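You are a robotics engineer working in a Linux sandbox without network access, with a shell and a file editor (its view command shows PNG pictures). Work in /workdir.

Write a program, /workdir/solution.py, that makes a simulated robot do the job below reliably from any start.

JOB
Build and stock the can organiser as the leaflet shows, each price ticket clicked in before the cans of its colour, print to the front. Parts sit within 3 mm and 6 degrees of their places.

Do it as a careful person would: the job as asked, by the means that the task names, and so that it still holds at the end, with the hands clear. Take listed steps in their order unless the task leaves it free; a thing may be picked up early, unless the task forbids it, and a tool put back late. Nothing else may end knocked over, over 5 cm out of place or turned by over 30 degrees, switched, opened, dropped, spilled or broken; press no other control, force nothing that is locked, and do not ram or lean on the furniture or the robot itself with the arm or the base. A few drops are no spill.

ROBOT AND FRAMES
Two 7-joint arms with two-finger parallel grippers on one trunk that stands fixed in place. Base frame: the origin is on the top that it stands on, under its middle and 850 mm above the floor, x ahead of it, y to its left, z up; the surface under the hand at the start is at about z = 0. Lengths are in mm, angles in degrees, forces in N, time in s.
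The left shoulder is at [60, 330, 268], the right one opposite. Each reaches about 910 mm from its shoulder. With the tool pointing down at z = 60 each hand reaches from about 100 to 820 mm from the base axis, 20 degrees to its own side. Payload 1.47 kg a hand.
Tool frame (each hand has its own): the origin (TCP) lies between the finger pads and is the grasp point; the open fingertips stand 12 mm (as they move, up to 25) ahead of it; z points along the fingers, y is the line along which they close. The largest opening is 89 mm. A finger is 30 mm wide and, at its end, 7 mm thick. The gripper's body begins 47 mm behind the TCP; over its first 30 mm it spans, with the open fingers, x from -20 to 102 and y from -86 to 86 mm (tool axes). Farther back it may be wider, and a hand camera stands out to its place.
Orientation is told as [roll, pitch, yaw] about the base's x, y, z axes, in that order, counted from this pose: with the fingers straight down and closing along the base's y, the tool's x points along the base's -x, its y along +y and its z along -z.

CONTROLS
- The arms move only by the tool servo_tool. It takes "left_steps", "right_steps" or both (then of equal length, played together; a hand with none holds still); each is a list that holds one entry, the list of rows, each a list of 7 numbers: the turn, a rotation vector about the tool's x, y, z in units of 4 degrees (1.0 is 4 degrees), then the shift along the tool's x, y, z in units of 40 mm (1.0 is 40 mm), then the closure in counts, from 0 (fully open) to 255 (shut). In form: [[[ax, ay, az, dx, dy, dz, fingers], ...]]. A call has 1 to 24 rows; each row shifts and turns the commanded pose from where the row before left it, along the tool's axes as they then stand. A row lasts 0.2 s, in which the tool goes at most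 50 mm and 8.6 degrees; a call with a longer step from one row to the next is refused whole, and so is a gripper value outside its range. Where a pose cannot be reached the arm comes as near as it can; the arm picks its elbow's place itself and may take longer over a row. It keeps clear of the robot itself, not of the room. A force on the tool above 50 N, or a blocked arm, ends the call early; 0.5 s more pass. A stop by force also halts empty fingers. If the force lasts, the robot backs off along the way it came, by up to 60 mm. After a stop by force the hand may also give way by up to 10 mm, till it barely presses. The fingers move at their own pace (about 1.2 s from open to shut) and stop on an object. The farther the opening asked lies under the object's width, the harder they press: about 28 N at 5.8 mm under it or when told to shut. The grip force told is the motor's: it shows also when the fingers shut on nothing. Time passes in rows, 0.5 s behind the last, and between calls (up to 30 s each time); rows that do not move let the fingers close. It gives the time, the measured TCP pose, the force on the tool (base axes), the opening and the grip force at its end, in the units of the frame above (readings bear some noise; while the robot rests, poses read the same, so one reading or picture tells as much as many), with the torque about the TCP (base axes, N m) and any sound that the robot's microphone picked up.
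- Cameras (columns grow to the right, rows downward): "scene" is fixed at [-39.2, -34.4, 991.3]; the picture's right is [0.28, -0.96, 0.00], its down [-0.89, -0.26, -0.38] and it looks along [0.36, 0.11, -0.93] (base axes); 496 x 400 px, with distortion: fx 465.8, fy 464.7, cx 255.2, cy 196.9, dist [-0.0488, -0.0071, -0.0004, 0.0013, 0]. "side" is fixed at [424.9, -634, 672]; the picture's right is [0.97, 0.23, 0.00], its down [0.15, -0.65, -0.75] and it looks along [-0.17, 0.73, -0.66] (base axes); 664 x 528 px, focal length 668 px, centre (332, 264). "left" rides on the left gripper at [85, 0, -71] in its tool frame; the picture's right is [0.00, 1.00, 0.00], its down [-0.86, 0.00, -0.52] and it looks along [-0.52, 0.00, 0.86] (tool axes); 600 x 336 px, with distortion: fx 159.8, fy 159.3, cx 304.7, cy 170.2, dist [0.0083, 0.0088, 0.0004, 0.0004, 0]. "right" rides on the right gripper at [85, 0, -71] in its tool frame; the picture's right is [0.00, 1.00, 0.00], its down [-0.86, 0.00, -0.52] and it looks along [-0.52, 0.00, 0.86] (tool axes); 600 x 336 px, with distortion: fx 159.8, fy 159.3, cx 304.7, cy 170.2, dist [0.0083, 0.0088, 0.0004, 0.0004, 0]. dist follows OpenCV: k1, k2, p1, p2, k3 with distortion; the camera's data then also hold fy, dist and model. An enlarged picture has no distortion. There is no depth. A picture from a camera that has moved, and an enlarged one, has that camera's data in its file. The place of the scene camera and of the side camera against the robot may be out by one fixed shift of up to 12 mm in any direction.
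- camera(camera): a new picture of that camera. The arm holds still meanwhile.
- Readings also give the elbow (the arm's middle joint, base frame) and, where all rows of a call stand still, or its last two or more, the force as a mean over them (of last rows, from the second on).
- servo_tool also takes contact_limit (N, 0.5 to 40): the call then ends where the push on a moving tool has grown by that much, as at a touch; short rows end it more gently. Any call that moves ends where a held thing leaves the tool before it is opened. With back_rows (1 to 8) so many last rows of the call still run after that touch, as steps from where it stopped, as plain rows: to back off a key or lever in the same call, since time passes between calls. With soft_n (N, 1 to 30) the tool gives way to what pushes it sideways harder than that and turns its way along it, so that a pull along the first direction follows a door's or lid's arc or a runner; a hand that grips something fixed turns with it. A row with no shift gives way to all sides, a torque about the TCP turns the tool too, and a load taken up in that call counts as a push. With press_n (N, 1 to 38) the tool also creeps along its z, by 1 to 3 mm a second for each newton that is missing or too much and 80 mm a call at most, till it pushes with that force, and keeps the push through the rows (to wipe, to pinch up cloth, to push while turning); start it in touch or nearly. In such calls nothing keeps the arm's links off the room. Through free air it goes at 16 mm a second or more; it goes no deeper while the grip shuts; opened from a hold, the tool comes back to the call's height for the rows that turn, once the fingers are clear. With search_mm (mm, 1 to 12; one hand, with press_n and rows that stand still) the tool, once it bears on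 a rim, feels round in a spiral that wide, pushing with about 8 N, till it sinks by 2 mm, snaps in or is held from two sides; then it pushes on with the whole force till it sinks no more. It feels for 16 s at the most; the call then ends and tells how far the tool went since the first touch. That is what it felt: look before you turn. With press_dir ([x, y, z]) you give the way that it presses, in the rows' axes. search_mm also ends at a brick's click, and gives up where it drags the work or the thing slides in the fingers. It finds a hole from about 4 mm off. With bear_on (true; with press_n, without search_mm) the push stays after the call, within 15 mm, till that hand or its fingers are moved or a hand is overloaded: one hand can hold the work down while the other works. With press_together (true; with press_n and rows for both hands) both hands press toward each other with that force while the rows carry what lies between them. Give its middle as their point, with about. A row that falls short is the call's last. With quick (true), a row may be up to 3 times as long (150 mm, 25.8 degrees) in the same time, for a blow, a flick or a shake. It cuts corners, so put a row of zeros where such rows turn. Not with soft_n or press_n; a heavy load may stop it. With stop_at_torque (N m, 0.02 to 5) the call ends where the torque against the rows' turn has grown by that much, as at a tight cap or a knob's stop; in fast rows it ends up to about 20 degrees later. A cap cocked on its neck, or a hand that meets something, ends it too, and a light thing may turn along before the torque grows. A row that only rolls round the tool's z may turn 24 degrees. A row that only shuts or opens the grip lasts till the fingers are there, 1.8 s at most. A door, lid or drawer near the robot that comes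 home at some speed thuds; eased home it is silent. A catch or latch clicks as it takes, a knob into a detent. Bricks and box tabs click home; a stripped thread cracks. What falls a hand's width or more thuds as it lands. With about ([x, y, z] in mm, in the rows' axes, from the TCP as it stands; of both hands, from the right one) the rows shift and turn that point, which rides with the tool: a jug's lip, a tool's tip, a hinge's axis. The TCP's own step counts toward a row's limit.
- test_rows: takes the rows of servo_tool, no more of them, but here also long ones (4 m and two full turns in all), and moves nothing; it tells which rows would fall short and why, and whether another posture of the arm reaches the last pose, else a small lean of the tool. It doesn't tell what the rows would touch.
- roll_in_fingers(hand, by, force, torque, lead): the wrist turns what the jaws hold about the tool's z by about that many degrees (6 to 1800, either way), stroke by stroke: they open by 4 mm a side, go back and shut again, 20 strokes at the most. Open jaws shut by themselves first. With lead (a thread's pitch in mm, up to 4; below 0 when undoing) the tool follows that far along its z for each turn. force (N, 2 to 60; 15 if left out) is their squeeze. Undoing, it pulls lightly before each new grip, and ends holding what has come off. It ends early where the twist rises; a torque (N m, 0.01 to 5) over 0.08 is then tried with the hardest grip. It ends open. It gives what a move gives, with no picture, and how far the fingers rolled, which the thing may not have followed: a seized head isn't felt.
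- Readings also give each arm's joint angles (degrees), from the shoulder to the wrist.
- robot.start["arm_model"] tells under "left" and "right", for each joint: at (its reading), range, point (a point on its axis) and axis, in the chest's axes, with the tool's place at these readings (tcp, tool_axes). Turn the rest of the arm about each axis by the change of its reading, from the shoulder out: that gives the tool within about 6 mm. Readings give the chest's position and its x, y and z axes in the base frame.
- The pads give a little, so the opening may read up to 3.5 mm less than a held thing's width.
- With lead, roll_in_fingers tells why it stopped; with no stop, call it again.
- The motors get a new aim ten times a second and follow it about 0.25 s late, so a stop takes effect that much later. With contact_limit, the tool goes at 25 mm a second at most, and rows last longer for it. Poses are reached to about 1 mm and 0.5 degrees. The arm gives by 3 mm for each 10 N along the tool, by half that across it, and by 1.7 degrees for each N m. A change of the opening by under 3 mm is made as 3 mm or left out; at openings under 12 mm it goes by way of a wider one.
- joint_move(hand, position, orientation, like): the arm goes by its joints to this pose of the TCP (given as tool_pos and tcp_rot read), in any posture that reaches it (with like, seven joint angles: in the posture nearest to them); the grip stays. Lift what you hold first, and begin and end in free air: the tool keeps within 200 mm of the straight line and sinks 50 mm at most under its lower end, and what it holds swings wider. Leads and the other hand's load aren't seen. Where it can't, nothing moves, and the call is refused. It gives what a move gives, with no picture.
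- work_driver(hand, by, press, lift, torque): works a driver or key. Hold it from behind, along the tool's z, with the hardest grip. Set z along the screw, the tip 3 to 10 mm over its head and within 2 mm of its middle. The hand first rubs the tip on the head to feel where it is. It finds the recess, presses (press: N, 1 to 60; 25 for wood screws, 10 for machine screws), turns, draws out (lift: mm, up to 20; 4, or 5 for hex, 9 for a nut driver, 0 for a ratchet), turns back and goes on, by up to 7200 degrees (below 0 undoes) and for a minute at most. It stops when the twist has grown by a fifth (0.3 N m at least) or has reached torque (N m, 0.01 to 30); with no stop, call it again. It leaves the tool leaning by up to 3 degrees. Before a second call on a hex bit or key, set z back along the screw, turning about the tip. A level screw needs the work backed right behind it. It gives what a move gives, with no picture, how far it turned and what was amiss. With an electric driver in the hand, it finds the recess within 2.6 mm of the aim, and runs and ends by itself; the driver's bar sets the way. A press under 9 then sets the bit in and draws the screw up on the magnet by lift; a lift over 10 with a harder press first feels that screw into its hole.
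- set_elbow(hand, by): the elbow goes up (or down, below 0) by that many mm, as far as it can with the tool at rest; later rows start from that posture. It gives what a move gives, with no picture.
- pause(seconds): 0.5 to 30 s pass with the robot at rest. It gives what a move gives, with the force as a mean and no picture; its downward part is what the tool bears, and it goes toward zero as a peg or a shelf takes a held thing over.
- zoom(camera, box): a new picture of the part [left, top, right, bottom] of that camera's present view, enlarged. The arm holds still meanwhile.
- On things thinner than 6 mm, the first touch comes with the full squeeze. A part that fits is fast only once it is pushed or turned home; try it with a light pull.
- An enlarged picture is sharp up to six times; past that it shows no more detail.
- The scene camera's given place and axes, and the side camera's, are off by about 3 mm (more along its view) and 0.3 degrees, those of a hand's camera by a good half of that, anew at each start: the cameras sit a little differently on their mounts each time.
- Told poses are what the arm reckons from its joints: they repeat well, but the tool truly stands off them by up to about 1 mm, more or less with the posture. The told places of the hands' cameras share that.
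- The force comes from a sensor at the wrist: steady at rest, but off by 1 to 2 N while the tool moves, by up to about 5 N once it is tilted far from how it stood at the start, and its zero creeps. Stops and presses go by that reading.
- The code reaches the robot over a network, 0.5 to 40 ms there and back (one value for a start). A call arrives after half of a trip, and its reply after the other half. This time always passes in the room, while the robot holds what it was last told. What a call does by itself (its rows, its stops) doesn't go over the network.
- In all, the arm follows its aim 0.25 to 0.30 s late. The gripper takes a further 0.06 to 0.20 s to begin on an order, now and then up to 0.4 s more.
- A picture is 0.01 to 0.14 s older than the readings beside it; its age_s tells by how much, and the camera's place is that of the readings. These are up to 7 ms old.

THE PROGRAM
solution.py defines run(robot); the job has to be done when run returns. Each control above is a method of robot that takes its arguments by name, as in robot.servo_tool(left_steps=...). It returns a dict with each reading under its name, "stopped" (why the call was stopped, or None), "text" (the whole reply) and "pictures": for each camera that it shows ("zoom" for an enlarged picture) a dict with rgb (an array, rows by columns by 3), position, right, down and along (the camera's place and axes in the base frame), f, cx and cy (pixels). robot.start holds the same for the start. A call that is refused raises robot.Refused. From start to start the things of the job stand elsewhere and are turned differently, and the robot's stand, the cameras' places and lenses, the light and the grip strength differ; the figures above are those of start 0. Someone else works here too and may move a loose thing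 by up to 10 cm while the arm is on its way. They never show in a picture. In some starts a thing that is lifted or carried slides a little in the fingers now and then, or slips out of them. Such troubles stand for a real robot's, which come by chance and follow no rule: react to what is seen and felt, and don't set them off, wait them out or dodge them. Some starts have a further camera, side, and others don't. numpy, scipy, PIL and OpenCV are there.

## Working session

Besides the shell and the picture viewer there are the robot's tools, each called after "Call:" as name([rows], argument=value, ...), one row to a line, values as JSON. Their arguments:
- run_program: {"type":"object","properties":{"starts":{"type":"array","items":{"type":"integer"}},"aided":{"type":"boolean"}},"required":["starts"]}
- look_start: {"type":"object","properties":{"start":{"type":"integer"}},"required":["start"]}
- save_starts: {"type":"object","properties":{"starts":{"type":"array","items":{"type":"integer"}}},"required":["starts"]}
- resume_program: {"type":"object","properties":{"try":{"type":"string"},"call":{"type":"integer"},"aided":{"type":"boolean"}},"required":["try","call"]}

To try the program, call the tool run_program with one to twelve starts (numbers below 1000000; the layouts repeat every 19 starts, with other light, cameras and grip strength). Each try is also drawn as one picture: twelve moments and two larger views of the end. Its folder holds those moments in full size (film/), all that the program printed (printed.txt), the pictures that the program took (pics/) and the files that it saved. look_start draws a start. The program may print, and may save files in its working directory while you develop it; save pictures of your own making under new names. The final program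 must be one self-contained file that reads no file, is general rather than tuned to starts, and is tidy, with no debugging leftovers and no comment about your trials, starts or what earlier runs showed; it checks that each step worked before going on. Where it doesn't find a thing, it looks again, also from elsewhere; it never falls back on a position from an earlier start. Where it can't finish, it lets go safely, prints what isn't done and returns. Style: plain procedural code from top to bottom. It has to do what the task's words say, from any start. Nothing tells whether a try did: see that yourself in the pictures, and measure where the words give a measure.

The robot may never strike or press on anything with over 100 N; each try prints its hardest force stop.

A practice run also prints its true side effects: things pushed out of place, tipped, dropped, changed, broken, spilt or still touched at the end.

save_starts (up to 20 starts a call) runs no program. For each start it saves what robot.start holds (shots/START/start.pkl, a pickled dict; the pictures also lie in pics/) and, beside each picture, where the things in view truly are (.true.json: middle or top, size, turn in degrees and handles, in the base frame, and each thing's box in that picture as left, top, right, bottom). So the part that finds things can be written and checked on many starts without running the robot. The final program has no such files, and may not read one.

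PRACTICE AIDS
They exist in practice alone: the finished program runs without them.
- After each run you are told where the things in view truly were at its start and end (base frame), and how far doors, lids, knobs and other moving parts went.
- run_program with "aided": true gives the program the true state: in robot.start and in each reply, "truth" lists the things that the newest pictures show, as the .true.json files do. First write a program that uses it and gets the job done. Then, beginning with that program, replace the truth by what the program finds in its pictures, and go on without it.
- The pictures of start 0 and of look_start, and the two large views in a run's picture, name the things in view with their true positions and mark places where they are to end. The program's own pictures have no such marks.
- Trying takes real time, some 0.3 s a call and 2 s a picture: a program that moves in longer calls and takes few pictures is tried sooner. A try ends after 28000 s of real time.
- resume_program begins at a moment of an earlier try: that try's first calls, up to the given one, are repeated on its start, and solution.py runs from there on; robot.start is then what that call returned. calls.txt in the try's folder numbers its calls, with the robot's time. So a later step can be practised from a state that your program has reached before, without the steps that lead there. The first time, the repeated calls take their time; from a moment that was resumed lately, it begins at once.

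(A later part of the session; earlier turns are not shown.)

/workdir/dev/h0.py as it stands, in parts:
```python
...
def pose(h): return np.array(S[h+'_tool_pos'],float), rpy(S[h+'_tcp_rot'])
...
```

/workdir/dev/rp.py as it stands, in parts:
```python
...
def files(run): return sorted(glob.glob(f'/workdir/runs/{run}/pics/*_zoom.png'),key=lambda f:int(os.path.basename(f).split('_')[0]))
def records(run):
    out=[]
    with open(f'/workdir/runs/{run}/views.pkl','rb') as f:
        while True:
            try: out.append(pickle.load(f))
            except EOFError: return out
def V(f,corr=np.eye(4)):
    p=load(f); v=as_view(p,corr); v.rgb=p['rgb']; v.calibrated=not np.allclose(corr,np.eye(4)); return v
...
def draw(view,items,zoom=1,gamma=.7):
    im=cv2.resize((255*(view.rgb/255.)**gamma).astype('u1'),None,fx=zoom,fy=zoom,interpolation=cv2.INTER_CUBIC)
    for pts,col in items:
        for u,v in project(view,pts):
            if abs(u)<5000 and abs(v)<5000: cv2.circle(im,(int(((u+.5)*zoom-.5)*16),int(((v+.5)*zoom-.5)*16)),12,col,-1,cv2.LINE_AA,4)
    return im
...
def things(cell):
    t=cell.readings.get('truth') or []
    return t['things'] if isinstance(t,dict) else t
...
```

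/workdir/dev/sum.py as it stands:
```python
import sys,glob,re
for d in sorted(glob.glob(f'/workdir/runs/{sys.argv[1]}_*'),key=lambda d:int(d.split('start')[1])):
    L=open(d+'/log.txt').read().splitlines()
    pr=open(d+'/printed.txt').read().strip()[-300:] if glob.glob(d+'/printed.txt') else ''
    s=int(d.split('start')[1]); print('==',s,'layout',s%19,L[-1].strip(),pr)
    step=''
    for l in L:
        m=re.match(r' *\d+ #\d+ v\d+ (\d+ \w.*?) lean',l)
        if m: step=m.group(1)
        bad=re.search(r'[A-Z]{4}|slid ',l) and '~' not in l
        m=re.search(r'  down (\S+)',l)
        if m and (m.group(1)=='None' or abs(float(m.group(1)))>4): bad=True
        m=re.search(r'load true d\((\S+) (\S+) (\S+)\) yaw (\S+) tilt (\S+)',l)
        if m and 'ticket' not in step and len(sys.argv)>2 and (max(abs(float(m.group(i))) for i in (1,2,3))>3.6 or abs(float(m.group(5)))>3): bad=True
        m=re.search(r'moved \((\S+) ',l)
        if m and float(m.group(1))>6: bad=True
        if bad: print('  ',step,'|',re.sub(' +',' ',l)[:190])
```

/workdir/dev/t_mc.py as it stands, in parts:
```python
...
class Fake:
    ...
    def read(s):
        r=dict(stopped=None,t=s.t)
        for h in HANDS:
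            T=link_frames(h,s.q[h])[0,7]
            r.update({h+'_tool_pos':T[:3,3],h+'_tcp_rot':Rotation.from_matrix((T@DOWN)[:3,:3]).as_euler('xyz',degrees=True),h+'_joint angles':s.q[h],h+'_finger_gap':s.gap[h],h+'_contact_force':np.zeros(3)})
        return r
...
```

```bash
cd /workdir && python3 dev/sum.py 038; grep -a "leant on" runs/038_*/replies.txt | head; ls runs/038_start304/film | tail -3
```

```text
== 304 layout 0 962 #737 v163 end 976.5 Stopped: a orange can was not found again
Not in place: orange can, blue can, black can, blue ticket, orange ticket, black ticket
   2 tall stop red right |  141 #126 v31 RIGHTING 2
   7 divider white left |  300 #236 v45 STOP servo_tool stopped in row 5 (left hand): the held thing left the tool; the commanded pose is now the measured one
   7 divider white left |  300 #236 v45 SLIPPED OUT ()
   12 can black left |  470 #354 v63 STOP servo_tool stopped in row 6 (left hand): the held thing left the tool; the commanded pose is now the measured one
   12 can black left |  470 #354 v63 SLIPPED OUT ()
   13 can orange left |  517 #386 v67 STOP servo_tool stopped in row 6 (left hand): the held thing left the tool; the commanded pose is now the measured one
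   13 can orange left |  517 #386 v67 HEARD thud
   13 can orange left |  517 #386 v67 SLIPPED OUT (thud)
   13 can orange left |  521 #390 v68 LOST can orange <274.7 -130.5 16.0|30.0> None (thud)
   13 can orange left |  863 #666 v148 REFUSED left (1.9 -80.0 2.7 146.7 2.9 113.2 63.5) it found no way there; nothing moved
   13 can orange left |  863 #666 v148 REFUSED left (3.2 -79.9 2.4 146.7 2.5 113.2 64.6) it found no way there; nothing moved
   13 can orange left |  863 #666 v148 REFUSED left (-13.2 -81.0 6.0 146.4 6.5 114.4 50.4) it found no way there; nothing moved
   13 can orange left |  942 #725 v161 REFUSED left (-15.0 -79.3 -0.89 146.7 -0.95 112.6 -75.5) it found no way there; nothing moved
   13 can orange left |  942 #725 v161 REFUSED left (-10.6 -79.4 -2.0 146.7 -2.1 112.7 -71.7) it found no way there; nothing moved
   13 can orange left |  942 #725 v161 REFUSED left (20.2 -90.5 -9.7 144.7 -11.9 125.2 -106.7) it found no way there; nothing moved
   13 can orange left |  947 #727 v161 REFUSED left (-44.3 -79.3 -2.4 146.7 -2.5 112.6 44.3) it found no way there; nothing moved
   13 can orange left |  947 #727 v161 REFUSED left (-54.3 -79.1 0.05 146.7 0.05 112.4 35.7) it found no way there; nothing moved
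   13 can orange left |  957 #734 v163 TROUBLE Traceback (most recent call last):
   13 can orange left |  build(cell, len(LEAFLET))
== 305 layout 1 684 #483 v78 end 738.7 The organiser is built and stocked.
== 306 layout 2 708 #510 v86 end 757.6 The organiser is built and stocked.
   1 tall stop red right |  124 #112 v29 RIGHTING 1
   13 can orange left |  488 #364 v67 down 6.6 (-0.20 -0.40 -2.1) ()
   18 ticket black left |  684 #494 v83 down 5.8 0 (0.70 -1.0 -2.6) (snap)
== 307 layout 3 756 #551 v96 end 846.3 The organiser is built and stocked.
   0 tall stop red left |  83 #73 v20 down 16.6 0 (-0.20 0.00 -0.20) ()
   1 tall stop red left |  115 #96 v23 down 5.2 0 (0.90 2.7 0.30) ()
   3 low stop green left |  158 #130 v28 STOP joint_move stopped (left hand): the held thing left the tool; the commanded pose is now the measured one
   3 low stop green left |  158 #130 v28 HEARD thud
   3 low stop green left |  158 #130 v28 SLIPPED OUT (thud)
   7 divider white left |  282 #221 v42 down 4.5 0 (0.10 0.40 0.80) ()
   9 divider white left |  356 #275 v50 slid (47.3 -0.80 -0.30) (-13.7 0.80 8.6)
   9 divider white left |  364 #283 v52 RIGHTING 0
   9 divider white left |  391 #303 v56 RIGHTING 2
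   9 divider white left |  410 #317 v58 RIGHTING 1
   9 divider white left |  429 #328 v60 LOST tall stop red <393.3 188.1 18.0|-88.0> (393.3 188.1 18.0) ()
   11 can blue left |  516 #382 v70 RIGHTING 11
== 308 layout 4 637 #469 v86 end 694.1 The organiser is built and stocked.
   4 low stop green left |  213 #168 v37 slid (69.1 -1.1 -0.20) (-18.1 -0.70 12.8)
== 309 layout 5 749 #521 v88 end 819.5 The organiser is built and stocked.
   5 low stop green right |  220 #176 v38 down 9.4 0 (0.20 0.30 0.60) ()
   9 divider white left |  367 #267 v50 down 5.5 0 (-0.10 -0.10 0.40) ()
   10 can orange left |  399 #289 v54 STOP servo_tool stopped in row 5 (left hand): the held thing left the tool; the commanded pose is now the measured one
   10 can orange left |  399 #289 v54 SLIPPED OUT ()
   10 can orange left |  412 #298 v55 STOP servo_tool stopped in row 5 (left hand): the held thing left the tool; the commanded pose is now the measured one
   10 can orange left |  412 #298 v55 SLIPPED OUT ()
   11 can blue left |  477 #339 v61 RIGHTING 11
== 310 layout 6 613 #457 v85 end 637.6 The organiser is built and stocked.
== 311 layout 7 854 #615 v127 end 904.8 Stopped: no hand can bring a black can to its place
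Not in place: black can, blue ticket, orange ticket, black ticket
   0 tall stop red left |  72 #68 v20 down 6.2 0 (-0.50 0.20 0.60) ()
   0 tall stop red left |  78 #74 v21 RIGHTING 0
   14 can blue left |  504 #374 v66 RIGHTING 14
   15 can black left |  535 #398 v69 STOP servo_tool stopped in row 6 (left hand): the held thing left the tool; the commanded pose is now the measured one
   15 can black left |  535 #398 v69 SLIPPED OUT ()
   15 can black left |  539 #402 v70 LOST can black <369.9 -76.8 16.0|82.0> None ()
   15 can black left |  818 #613 v127 TROUBLE Traceback (most recent call last):
   15 can black left |  build(cell, len(LEAFLET))
== 312 layout 8 655 #481 v87 end 719.2 The organiser is built and stocked.
   4 low stop green left |  216 #171 v36 slid (72.6 0.00 -0.30) (-9.3 -1.6 4.5)
   6 divider white left |  267 #212 v43 down 10.1 0 (0.20 -0.40 0.80) ()
== 313 layout 9 907 #589 v92 end 1073.1 The organiser is built and stocked.
   1 tall stop red left |  106 #86 v21 down 13.1 0 (0.10 0.30 -0.10) ()
   3 low stop green right |  192 #133 v27 down 14.0 0 (-0.50 -0.50 1.2) ()
   3 low stop green right |  222 #145 v28 RIGHTING 3
   3 low stop green right |  235 #154 v29 RIGHTING 3
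   3 low stop green right |  247 #163 v30 RIGHTING 3
   4 low stop green right |  282 #188 v33 down 8.0 0 (0.10 -0.40 0.20) ()
   5 low stop green left |  357 #218 v35 STOP joint_move stopped (left hand): the held thing left the tool; the commanded pose is now the measured one
   5 low stop green left |  357 #218 v35 HEARD thud
   5 low stop green left |  357 #218 v35 SLIPPED OUT (thud)
   5 low stop green left |  357 #218 v35 LOST low stop green <187.8 345.3 16.0|-95.3> (213.7 222.0 126.8) (thud)
   5 low stop green left |  414 #257 v45 NO DELIVERY None
   5 low stop green left |  437 #270 v45 HANDED OVER True
   13 can orange right |  692 #446 v72 STOP servo_tool stopped in row 5 (right hand): the held thing left the tool; the commanded pose is now the measured one
   13 can orange right |  692 #446 v72 SLIPPED OUT ()
   17 ticket orange left |  844 #547 v86 down 7.6 0 (0.00 2.2 0.40) ()
== 314 layout 10 699 #516 v93 end 774.5 The organiser is built and stocked.
   5 low stop green left |  202 #165 v34 down 5.1 0 (0.60 -0.70 -0.10) ()
   9 divider white left |  323 #255 v48 slid (26.8 0.70 -0.20) (-12.5 0.60 7.2)
   9 divider white left |  329 #262 v50 RIGHTING 0
   9 divider white left |  356 #282 v54 RIGHTING 2
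   9 divider white left |  374 #295 v56 LOST tall stop red <381.9 272.2 18.0|-92.2> (381.9 272.2 18.0) ()
   9 divider white left |  399 #310 v61 RIGHTING 1
== 322 layout 18 721 #497 v83 end 789.2 The organiser is built and stocked.
09_730s.png
10_856s.png
11_961s.png
```

View /workdir/runs/038_start304/film.png

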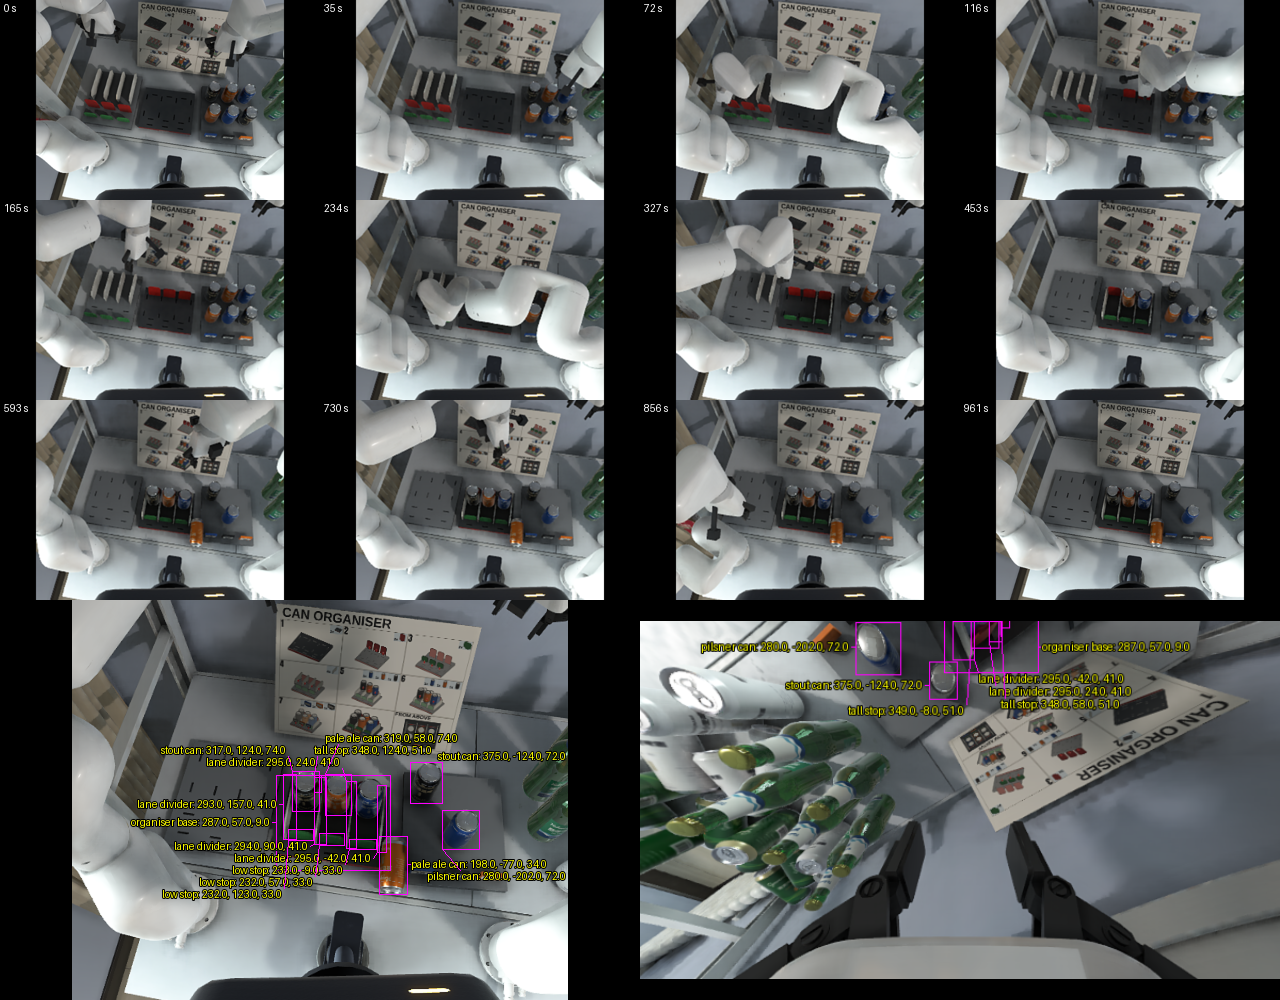

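View /workdir/runs/038_start311/film.png

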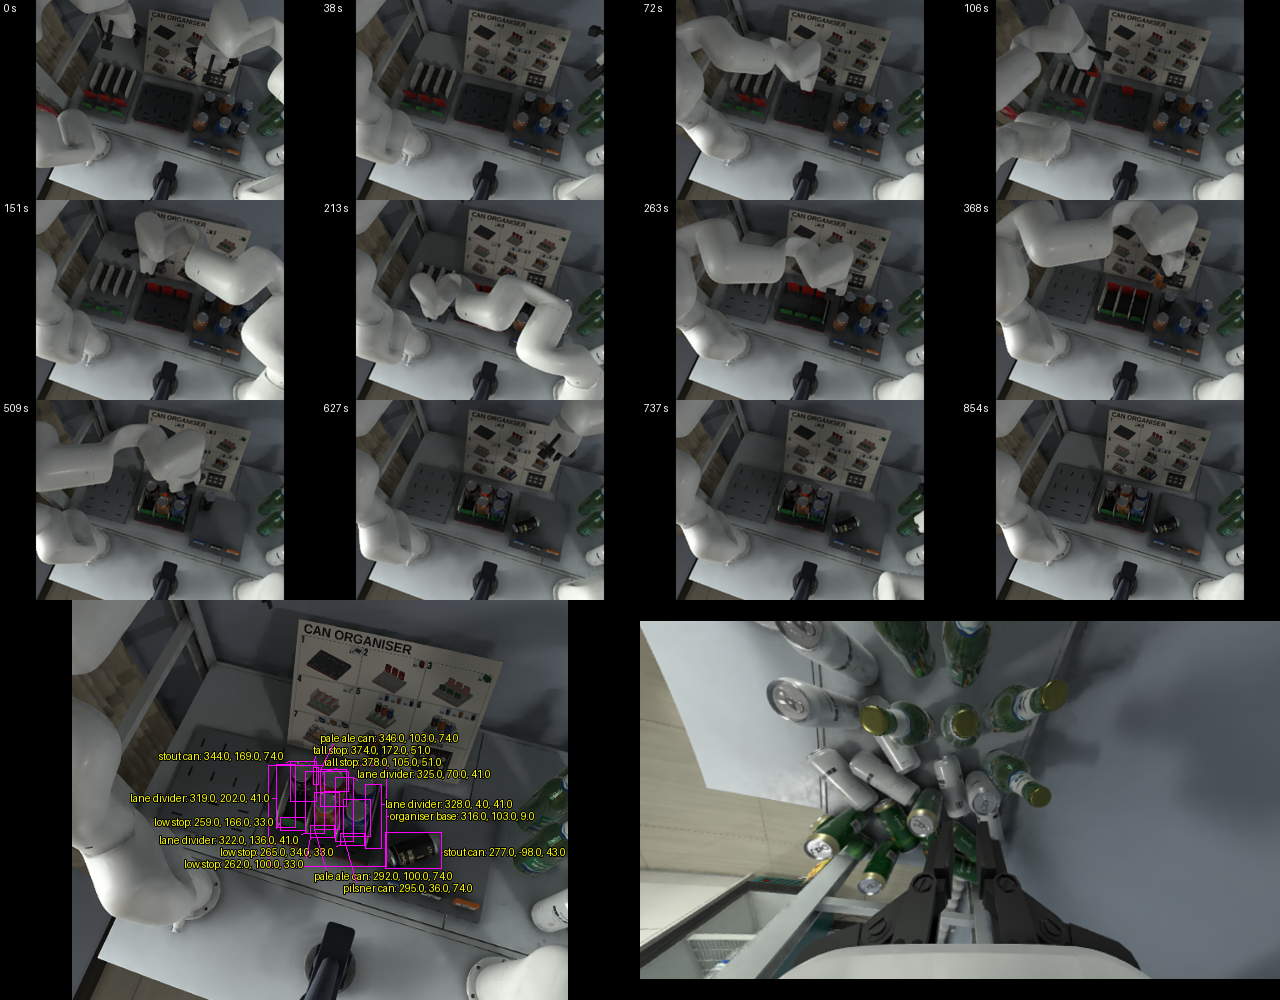

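```bash
cd /workdir && cat dev/rp.py dev/v_l.py dev/lying.py; grep -n -A12 "LOST can" runs/038_start311/log.txt | cut -c1-200 | head -40; tail -30 runs/038_start311/log.txt | cut -c1-200; python3 dev/v_l.py 3 038_start304:68 038_start304:69 038_start304:70 038_start304:71 038_start304:72 038_start304:73 038_start311:71 038_start311:72 038_start311:73 038_start311:74 038_start311:75 038_start311:76
```

```text
import sys,json,glob,pickle,time,os
import numpy as np
sys.path.insert(0,'/workdir')
exec(''.join(open(f).read() for f in sorted(glob.glob('/workdir/src/[a-e]_*.py'))))
_d=open('/workdir/src/z_dev.py').read()
exec(_d[:_d.index('def log(')]+_d[_d.index('def heard('):_d.index('_N = [0]')])
QUIET=[False]
def log(cell,*items,verbose=False):
    if not QUIET[0]: print(' '.join(_fmt(x) for x in items))
from dev.u import load,SH
from mont import mont
np.set_printoptions(suppress=True,precision=2,linewidth=200)
def files(run): return sorted(glob.glob(f'/workdir/runs/{run}/pics/*_zoom.png'),key=lambda f:int(os.path.basename(f).split('_')[0]))
def records(run):
    out=[]
    with open(f'/workdir/runs/{run}/views.pkl','rb') as f:
        while True:
            try: out.append(pickle.load(f))
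            except EOFError: return out
def V(f,corr=np.eye(4)):
    p=load(f); v=as_view(p,corr); v.rgb=p['rgb']; v.calibrated=not np.allclose(corr,np.eye(4)); return v
def replay(run,k,recs=None):
    r=(recs or records(run))[k]; cell=SimpleNamespace(**r['state'])
    v=V(files(run)[k],cell.corrections.get(r['camera'],np.eye(4))); v.covers=list(r['covers']); v.why=r['why']; v.camera=r['camera']
    return cell,v
def draw(view,items,zoom=1,gamma=.7):
    im=cv2.resize((255*(view.rgb/255.)**gamma).astype('u1'),None,fx=zoom,fy=zoom,interpolation=cv2.INTER_CUBIC)
    for pts,col in items:
        for u,v in project(view,pts):
            if abs(u)<5000 and abs(v)<5000: cv2.circle(im,(int(((u+.5)*zoom-.5)*16),int(((v+.5)*zoom-.5)*16)),12,col,-1,cv2.LINE_AA,4)
    return im
def outline(view,part): return transform(part.pose,part_edges(view,part.pose,part.kind,part.colour)[:,:3])
def things(cell):
    t=cell.readings.get('truth') or []
    return t['things'] if isinstance(t,dict) else t
def recal(run,R):
    out={}
    for h in HANDS:
        ks=[k for k,r in enumerate(R) if r['why']=='calibrate' and r['camera']==h][-2:]
        cv=[replay(run,k,R) for k in ks]; cell=cv[-1][0]
        pose,_=fit_base(cell,cv[-1][1],cell.base,(9,3,1.2))
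        out[h]=camera_correction([v for _,v in cv],upright(*pose[:2,3],18,yaw_of(pose)),empty_slots(cell))
    return out
def replay2(run,k,R,corr):
    cell,v=replay(run,k,R)
    if v.camera in corr: v.pose=v.pose@inverse(cell.corrections.get(v.camera,np.eye(4)))@corr[v.camera]
    return cell,v
exec(open('/workdir/dev/rp.py').read())
from PIL import Image
ims=[]
for a in sys.argv[2:]:
    run,k=a.split(':'); ims.append(draw(V(files(run)[int(k)]),[],1,.7))
n=int(sys.argv[1]); ims=[cv2.resize(i,(440,246)) for i in ims]; ims+=[ims[0]*0]*(-len(ims)%n)
Image.fromarray(np.vstack([np.hstack(ims[j:j+n]) for j in range(0,len(ims),n)])).save('v/a.png')
# collect stored searches that have a lying can in view
exec(open('/workdir/dev/rp.py').read())
def cases(runs):
    for run in runs:
        R=records(run); k=0
        while k<len(R):
            if R[k]['why']!='views_over': k+=1; continue
            ks=[k]
            while len(ks)<4 and ks[-1]+1<len(R) and R[ks[-1]+1]['why']=='views_over': ks.append(ks[-1]+1)
            k=ks[-1]+1
            if len(ks)<4: continue
            cv=[replay(run,j,R) for j in ks]
            T={}
            for c,v in cv:
                for t in things(c):
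                    if 'can' in t['name'] and t.get('tilt',0)>30:
                        px=project(v,np.array([t['centre']]))[0]
                        if (px>30).all() and (px<np.array(v.image.shape[1::-1])-30).all(): T.setdefault((t['name'],tuple(np.round(np.array(t['centre'])/25))),[]).append(t)
            for ts in T.values():
                if len(ts)>=3: yield run,ks,cv,ts[-1]
COL={'stout can':'black','pale ale can':'orange','pilsner can':'blue'}
if __name__=='__main__':
    from PIL import Image
    ims=[];seen=set()
    for run,ks,cv,t in cases(['036_start%d'%s for s in (0,1,4,6,7,12,14,18)]):
        key=(run,t['name'],tuple(np.round(np.array(t['centre'])/40)))
        if key in seen: continue
        seen.add(key); print(run,ks[0],t['name'],t['centre'],t['yaw'],t['tilt'])
        for c,v in cv:
            u,w=project(v,np.array([t['centre']]))[0]; s=v.f/np.linalg.norm(v.pose[:3,3]-t['centre'])
            im=cv2.getRectSubPix(draw(v,[]),(int(190*s),int(190*s)),(u,w)); ims.append(cv2.resize(im,(200,200),interpolation=cv2.INTER_CUBIC))
    ims=ims[:48]; n=8; ims+=[ims[0]*0]*(-len(ims)%n)
    Image.fromarray(np.vstack([np.hstack(ims[j:j+n]) for j in range(0,len(ims),n)])).save('/workdir/v/a.png')
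    print(t)
220: 539 #402 v70 LOST can black <369.9 -76.8 16.0|82.0> None ()
221- 549 #409 v71   carrier (125.6 49.2) 0.24
222- 565 #422 v75 ~can spotted <464.4 -75.3 0.0|0.0> 0.09 (black black black None)
223- 565 #422 v75 ~can spotted <464.4 -97.8 0.0|0.0> 0.10 (black None black None)
224- 565 #422 v75 ~can spotted <285.9 -103.8 0.0|0.0> 0.13 (black black black black)
225- 565 #422 v75 ~can spotted <266.4 -76.8 0.0|0.0> 0.13 (black black black black)
226- 565 #422 v75 ~can spotted <455.4 -75.3 16.0|0.0> 0.14 (None None black black)
227- 565 #422 v75 ~can spotted <294.9 -111.3 16.0|0.0> 0.12 (black black black black)
228- 565 #422 v75 ~can spotted <497.4 -87.3 0.0|0.0> 0.18 (black None black black)
229- 565 #422 v75 ~can spotted <317.4 -85.8 0.0|0.0> 0.18 (black black black black)
230- 565 #422 v75 ~can spotted <488.4 -63.3 0.0|0.0> 0.19 (black None black None)
231- 565 #422 v75 ~can spotted <407.4 28.2 0.0|0.0> 0.18 (black black black black)
232- 565 #422 v75 ~can spotted <491.4 26.7 0.0|0.0> 0.13 (black None None black)
 818 #613 v127 ~can spotted <200.0 118.4 16.0|0.0> 0.11 (black None black black)
 818 #613 v127 ~can spotted <218.0 16.4 16.0|0.0> 0.02 (black black black black)
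 818 #613 v127 ~can spotted <203.0 65.9 16.0|0.0> 0.07 (black None black None)
 818 #613 v127 ~can spotted <47.0 -9.1 16.0|0.0> 0.13 (black black black black)
 818 #613 v127 ~can spotted <222.5 83.9 16.0|0.0> 0.06 (black black black black)
 818 #613 v127 ~can spotted <62.0 2.9 0.0|0.0> 0.23 (black black black None)
 818 #613 v127 ~can spotted <234.5 122.9 0.0|0.0> 0.13 (black black black black)
 818 #613 v127 ~can spotted <-10.0 44.9 0.0|0.0> 0.13 (black black black None)
 818 #613 v127 ~can spotted <-4.0 -4.6 0.0|0.0> 0.25 (black black black black)
 818 #613 v127 ~can spotted <36.5 4.4 0.0|0.0> 0.17 (black black black black)
 818 #613 v127 ~can spotted <63.5 -16.6 0.0|0.0> 0.07 (black None None black)
 818 #613 v127 ~can spotted <234.5 113.9 16.0|0.0> 0.14 (black black black black)
 818 #613 v127 ~can spotted <72.5 -4.6 16.0|0.0> 0.11 (black None None black)
 818 #613 v127 ~can spotted <8.0 -9.1 16.0|0.0> 0.13 (black black black black)
 818 #613 v127 ~can spotted <5.0 40.4 16.0|0.0> 0.12 (black black black None)
 818 #613 v127 TROUBLE Traceback (most recent call last):
  File "solution.py", line 2330, in run
    do_job(cell)
    ~~~~~~^^^^^^
  File "solution.py", line 2289, in do_job
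    build(cell, len(LEAFLET))
    ~~~~~^^^^^^^^^^^^^^^^^^^^
  File "solution.py", line 2281, in build
    try_step(cell, step)
    ~~~~~~~~^^^^^^^^^^^^
  File "solution.py", line 2241, in try_step
    raise RuntimeError(f"no hand can bring a {colour} {kind} to its place")
RuntimeError: no hand can bring a black can to its place

 854 #615 v127 end 904.8
```

View /workdir/v/a.png

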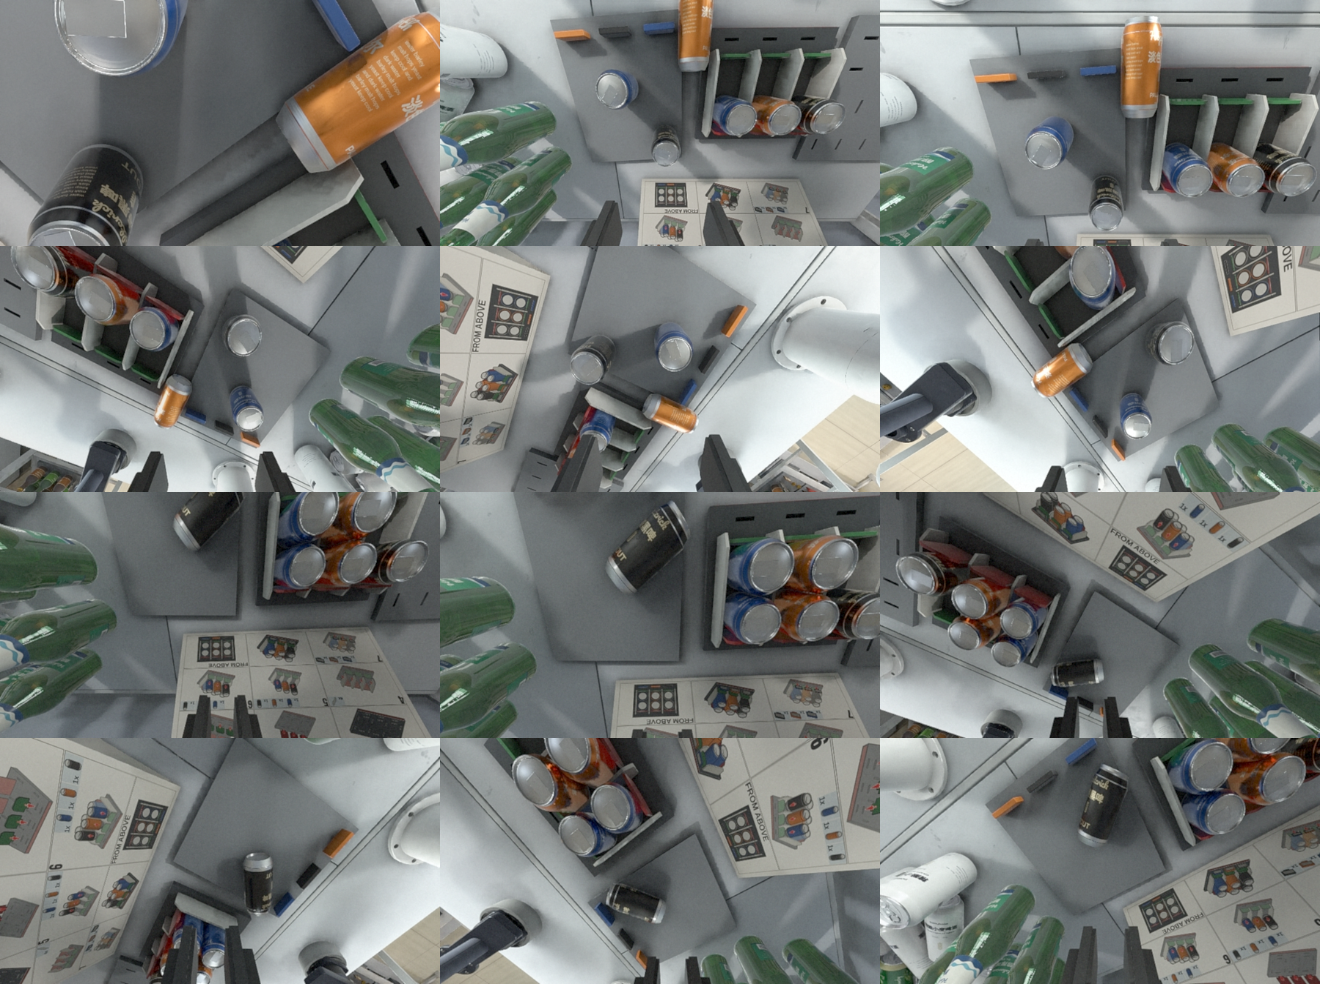

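```bash
cd /workdir && python3 dev/lying.py; cat dev/x_drop5.py; ls runs | tail -40 | tr '\n' ' '
```

```text
036_start0 155 stout can [321.0, -151.0, 42.0] 56.0 90
036_start0 191 stout can [475.0, -28.0, 27.0] -180.0 90
036_start1 149 pale ale can [418.0, 6.0, 27.0] -165.0 90
036_start1 158 pilsner can [349.0, -242.0, 43.0] 31.0 90
036_start1 167 stout can [233.0, -365.0, 27.0] -55.0 90
036_start4 152 pilsner can [162.0, 217.0, 27.0] 98.0 90
036_start4 167 stout can [195.0, 294.0, 35.0] -77.0 103
036_start4 185 pale ale can [61.0, 53.0, 26.0] 59.0 90
036_start6 113 pale ale can [365.0, 74.0, 42.0] -8.0 90
036_start6 167 pilsner can [467.0, 148.0, 31.0] 127.0 98
036_start6 185 stout can [438.0, -35.0, 43.0] 8.0 90
036_start7 103 pale ale can [291.0, -76.0, 42.0] 1.0 90
036_start7 112 pilsner can [290.0, -230.0, 42.0] 0.0 90
036_start12 101 pale ale can [310.0, 204.0, 64.0] 143.0 60
036_start12 135 pale ale can [388.0, 92.0, 43.0] 11.0 92
036_start12 135 pale ale can [299.0, 232.0, 44.0] -172.0 90
036_start12 162 stout can [304.0, 86.0, 27.0] 104.0 90
036_start12 162 pale ale can [470.0, 108.0, 27.0] -178.0 90
036_start14 115 pale ale can [80.0, -7.0, 27.0] 7.0 90
036_start14 140 stout can [365.0, 95.0, 44.0] 89.0 90
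036_start18 125 stout can [421.0, 80.0, 27.0] -56.0 90
{'name': 'stout can', 'centre': [421.0, 80.0, 27.0], 'size': [53.0, 53.0, 111.0], 'yaw': -56.0, 'tilt': 90, 'foot_top_z': [0.0, 53.0]}


_deliver = deliver
_todo = {}
def _drop(cell, step, mode):
    rng = _todo["rng"]; hand = cell.active; held = cell.held[hand]; part = held.part; over = cell.aim[hand]
    if mode == "slot":
        h = rng.uniform(0, 55)
        off = part.pose[:3, 1] * rng.uniform(2.5, 4) * rng.choice([-1, 1]) + part.pose[:3, 0] * rng.normal() * 1.5
        at = shift(*over[:3, 3])
        lean = at @ nudge([0, 0, 0, *part.pose[:3, 0] * rng.normal() * 2]) @ inverse(at)
        servo(cell, hand, (shift(*off) @ shift(z=-h) @ lean @ over, 30))
        set_fingers(cell, hand, open_gap(held.width) + 4)
        servo(cell, hand, (over, 30))
    else:
        plan = plan_delivery(cell, hand, held, seat_pose(cell.base, step))
        if not plan: return
        way = route(cell, hand, joints_of(cell, hand), plan.posture)
        h = rng.uniform(0.1, 0.95)
        pts = np.array([joints_of(cell, hand)] + way)
        travel(cell, hand, np.array([np.interp(h * (len(pts) - 1), range(len(pts)), pts[:, k]) for k in range(7)]))
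        set_fingers(cell, hand, open_gap(held.width) + 4)
    set_fingers(cell, hand, 0)
    log(cell, "FORCED DROP", mode, h, part.pose, tilt_of(part.pose))


def deliver(cell, step, stopover, fallen):
    mode = None if fallen else _todo.pop(step, None)
    if mode and holds(cell, cell.active):
        _drop(cell, step, mode)
    return _deliver(cell, step, stopover, fallen)


_STEPS = range(10)
def _choose(rng):
    for step in (rng.integers(0, 2), 2, rng.integers(3, 6), rng.integers(6, 8), rng.integers(8, 10)):
        _todo[int(step)] = str(rng.choice(["slot", "transit", "transit"]))


def run(robot):
    cell = new_cell(robot)
    survey(cell)
    rng = _todo["rng"] = np.random.default_rng(int(abs(cell.corrections["left"][0, 3]) * 1000))
    _choose(rng)
    for step in _STEPS:
        try:
            if step == 10: make_room(cell)
            for _ in range(10):
                if step in open_steps(cell):
                    try_step(cell, step)
        except Exception as trouble:
            log(cell, "TROUBLE", step, __import__("traceback").format_exc() if not isinstance(trouble, RuntimeError) else trouble)
            print("Stopped:", step, trouble)
            look(cell, cell.active)
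            set_down(cell)
    for hand in cell.rest:
        travel(cell, hand, cell.rest[hand])
    print("open", [s for s in open_steps(cell) if s in _STEPS])
    log(cell, "end", _time.time() - _T0)
034_start13 034_start15 034_start17 034_start18 034_start4 034_start6 035_start0 035_start1 035_start12 035_start14 035_start15 035_start18 035_start4 035_start7 036_start0 036_start1 036_start12 036_start14 036_start18 036_start4 036_start6 036_start7 037_start0 037_start12 037_start18 037_start4 037_start6 037_start7 038_start304 038_start305 038_start306 038_start307 038_start308 038_start309 038_start310 038_start311 038_start312 038_start313 038_start314 038_start322 
```

View /workdir/v/a.png

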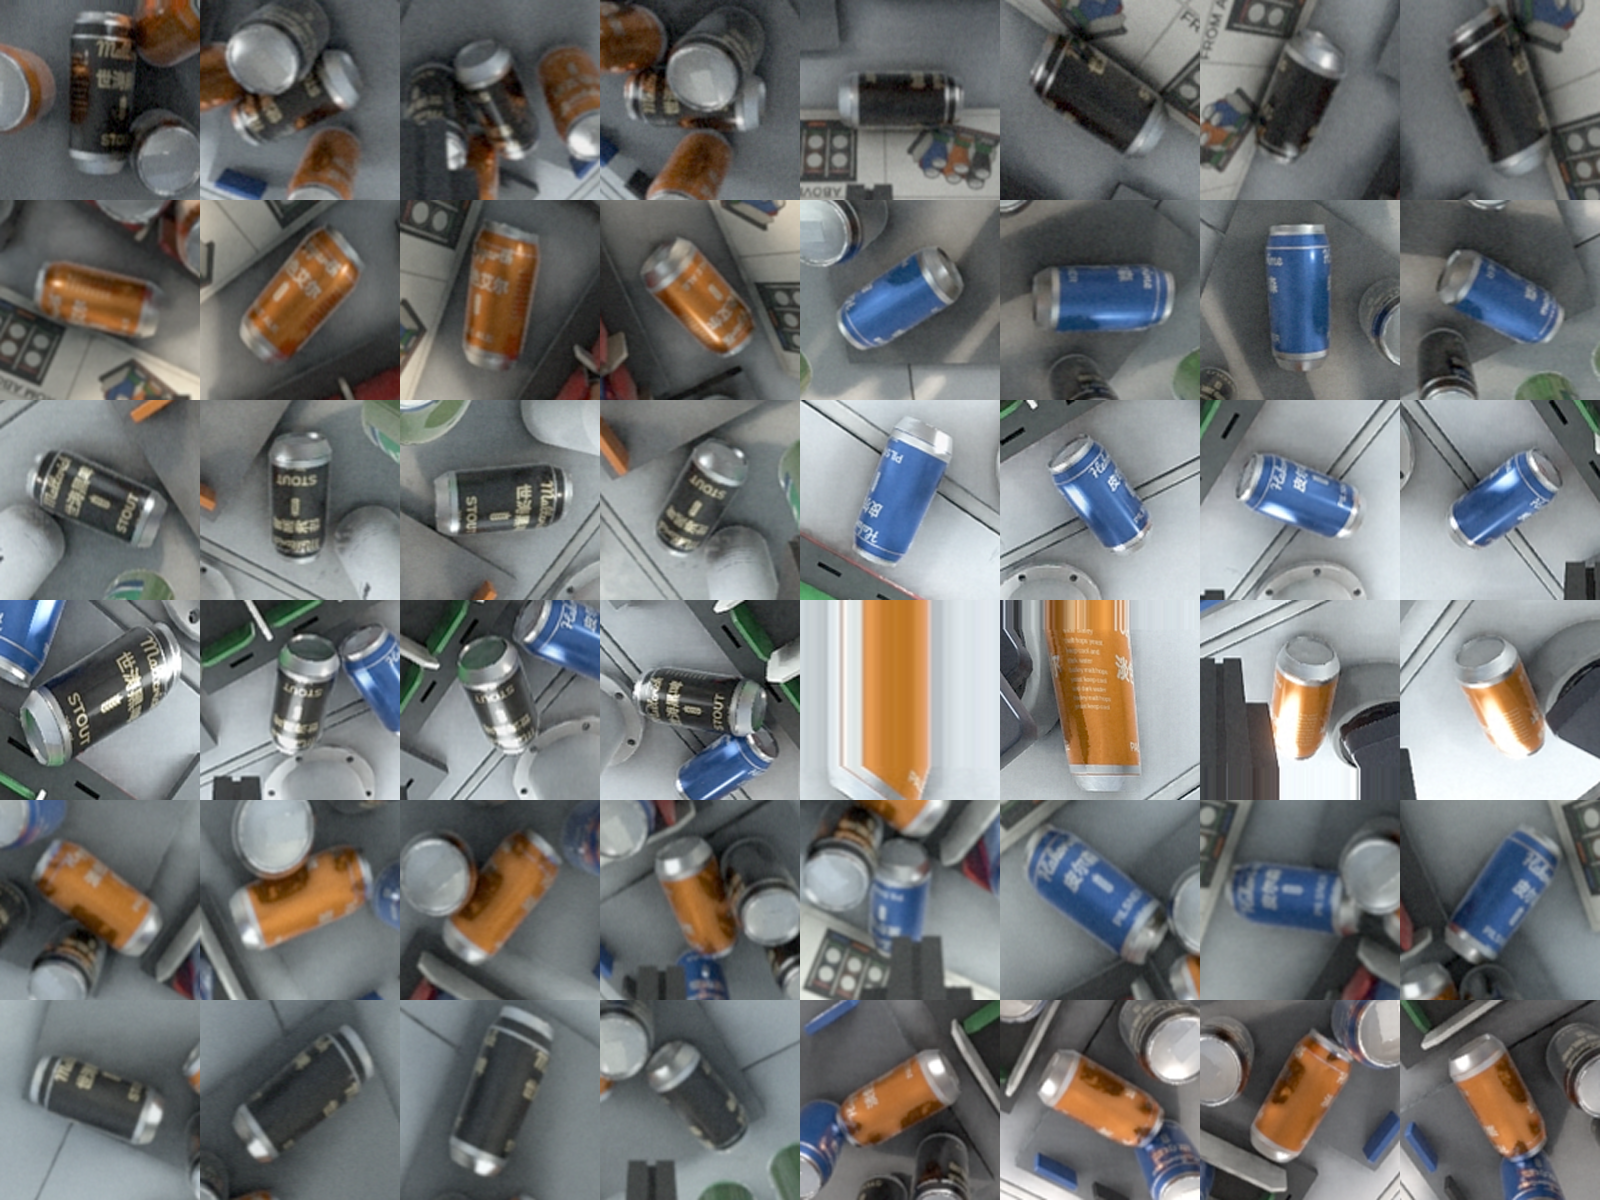

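```bash
cd /workdir && cat > /tmp/a.py <<'EOF'
exec(open('/workdir/dev/rp.py').read())
from PIL import Image
for run in ['036_start%d'%s for s in (0,1,4,6,7,12,14,18)]:
    R=records(run); tracks=[]
    for k,r in enumerate(R):
        c=SimpleNamespace(**r['state'])
        for t in things(c):
            if 'can' in t['name'] and t.get('tilt',0)>30:
                cand=[tr for tr in tracks if tr[-1][2]['name']==t['name'] and tr[-1][0]!=k and np.linalg.norm(np.subtract(tr[-1][2]['centre'],t['centre']))<70]
                if cand: cand[0].append((k,c.readings['t'],t))
                else: tracks.append([(k,c.readings['t'],t)])
    for tr in tracks:
        out=[];last=None
        for k,tt,t in tr:
            key=(tuple(int(x) for x in t['centre']),int(t['yaw']))
            if last is None or np.linalg.norm(np.subtract(key[0],last[0]))>2: out.append('%d(%ds):%s'%(k,tt,key[0])); last=key
        print(run,tr[0][2]['name'],len(tr),len(out),' '.join(out[:8]))
ims=[draw(V(files('038_start304')[68]),[],1,.8)]
for k in range(70,76):
    v=V(files('038_start311')[k]); print(v.image.shape,v.f,v.pose[:3,3])
Image.fromarray(ims[0]).save('v/a.png')
EOF
python3 /tmp/a.py
```

```text
036_start0 stout can 61 2 155(896s):(321, -151, 42) 197(1114s):(319, -153, 42)
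036_start0 stout can 25 1 191(1070s):(475, -28, 27)
036_start1 pale ale can 53 1 149(1241s):(418, 6, 27)
036_start1 pilsner can 44 2 158(1310s):(349, -242, 43) 166(1367s):(341, -246, 42)
036_start1 stout can 35 1 167(1390s):(233, -365, 27)
036_start4 pale ale can 84 1 115(725s):(61, 53, 26)
036_start4 pilsner can 47 1 152(923s):(162, 217, 27)
036_start4 stout can 32 2 167(1029s):(195, 295, 35) 173(1051s):(194, 293, 35)
036_start6 pale ale can 107 1 113(714s):(365, 74, 42)
036_start6 pilsner can 53 1 167(924s):(467, 148, 31)
036_start6 stout can 35 1 185(1021s):(438, -35, 43)
036_start7 pale ale can 59 1 103(613s):(291, -76, 42)
036_start7 pilsner can 50 1 112(680s):(290, -230, 42)
036_start12 pale ale can 117 2 101(636s):(310, 204, 64) 135(804s):(299, 232, 44)
036_start12 pale ale can 27 2 135(804s):(388, 92, 43) 158(932s):(384, 92, 43)
036_start12 stout can 56 1 162(973s):(304, 86, 27)
036_start12 pale ale can 56 1 162(973s):(470, 108, 27)
036_start14 pale ale can 51 1 115(682s):(80, -7, 27)
036_start14 stout can 26 1 140(873s):(365, 95, 44)
036_start18 stout can 35 1 125(776s):(421, 80, 27)
(332, 600, 3) 638.1 [426.  -13.4 328.4]
(332, 600, 3) 236.2 [353.5 -76.  400.2]
(332, 600, 3) 305.5 [294.6 -77.1 399.6]
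(332, 600, 3) 252.4 [470.9 -18.4 399.7]
(332, 600, 3) 284.3 [ 443.6 -202.6  400.3]
(332, 600, 3) 254.4 [407.9 -10.  399.8]
```

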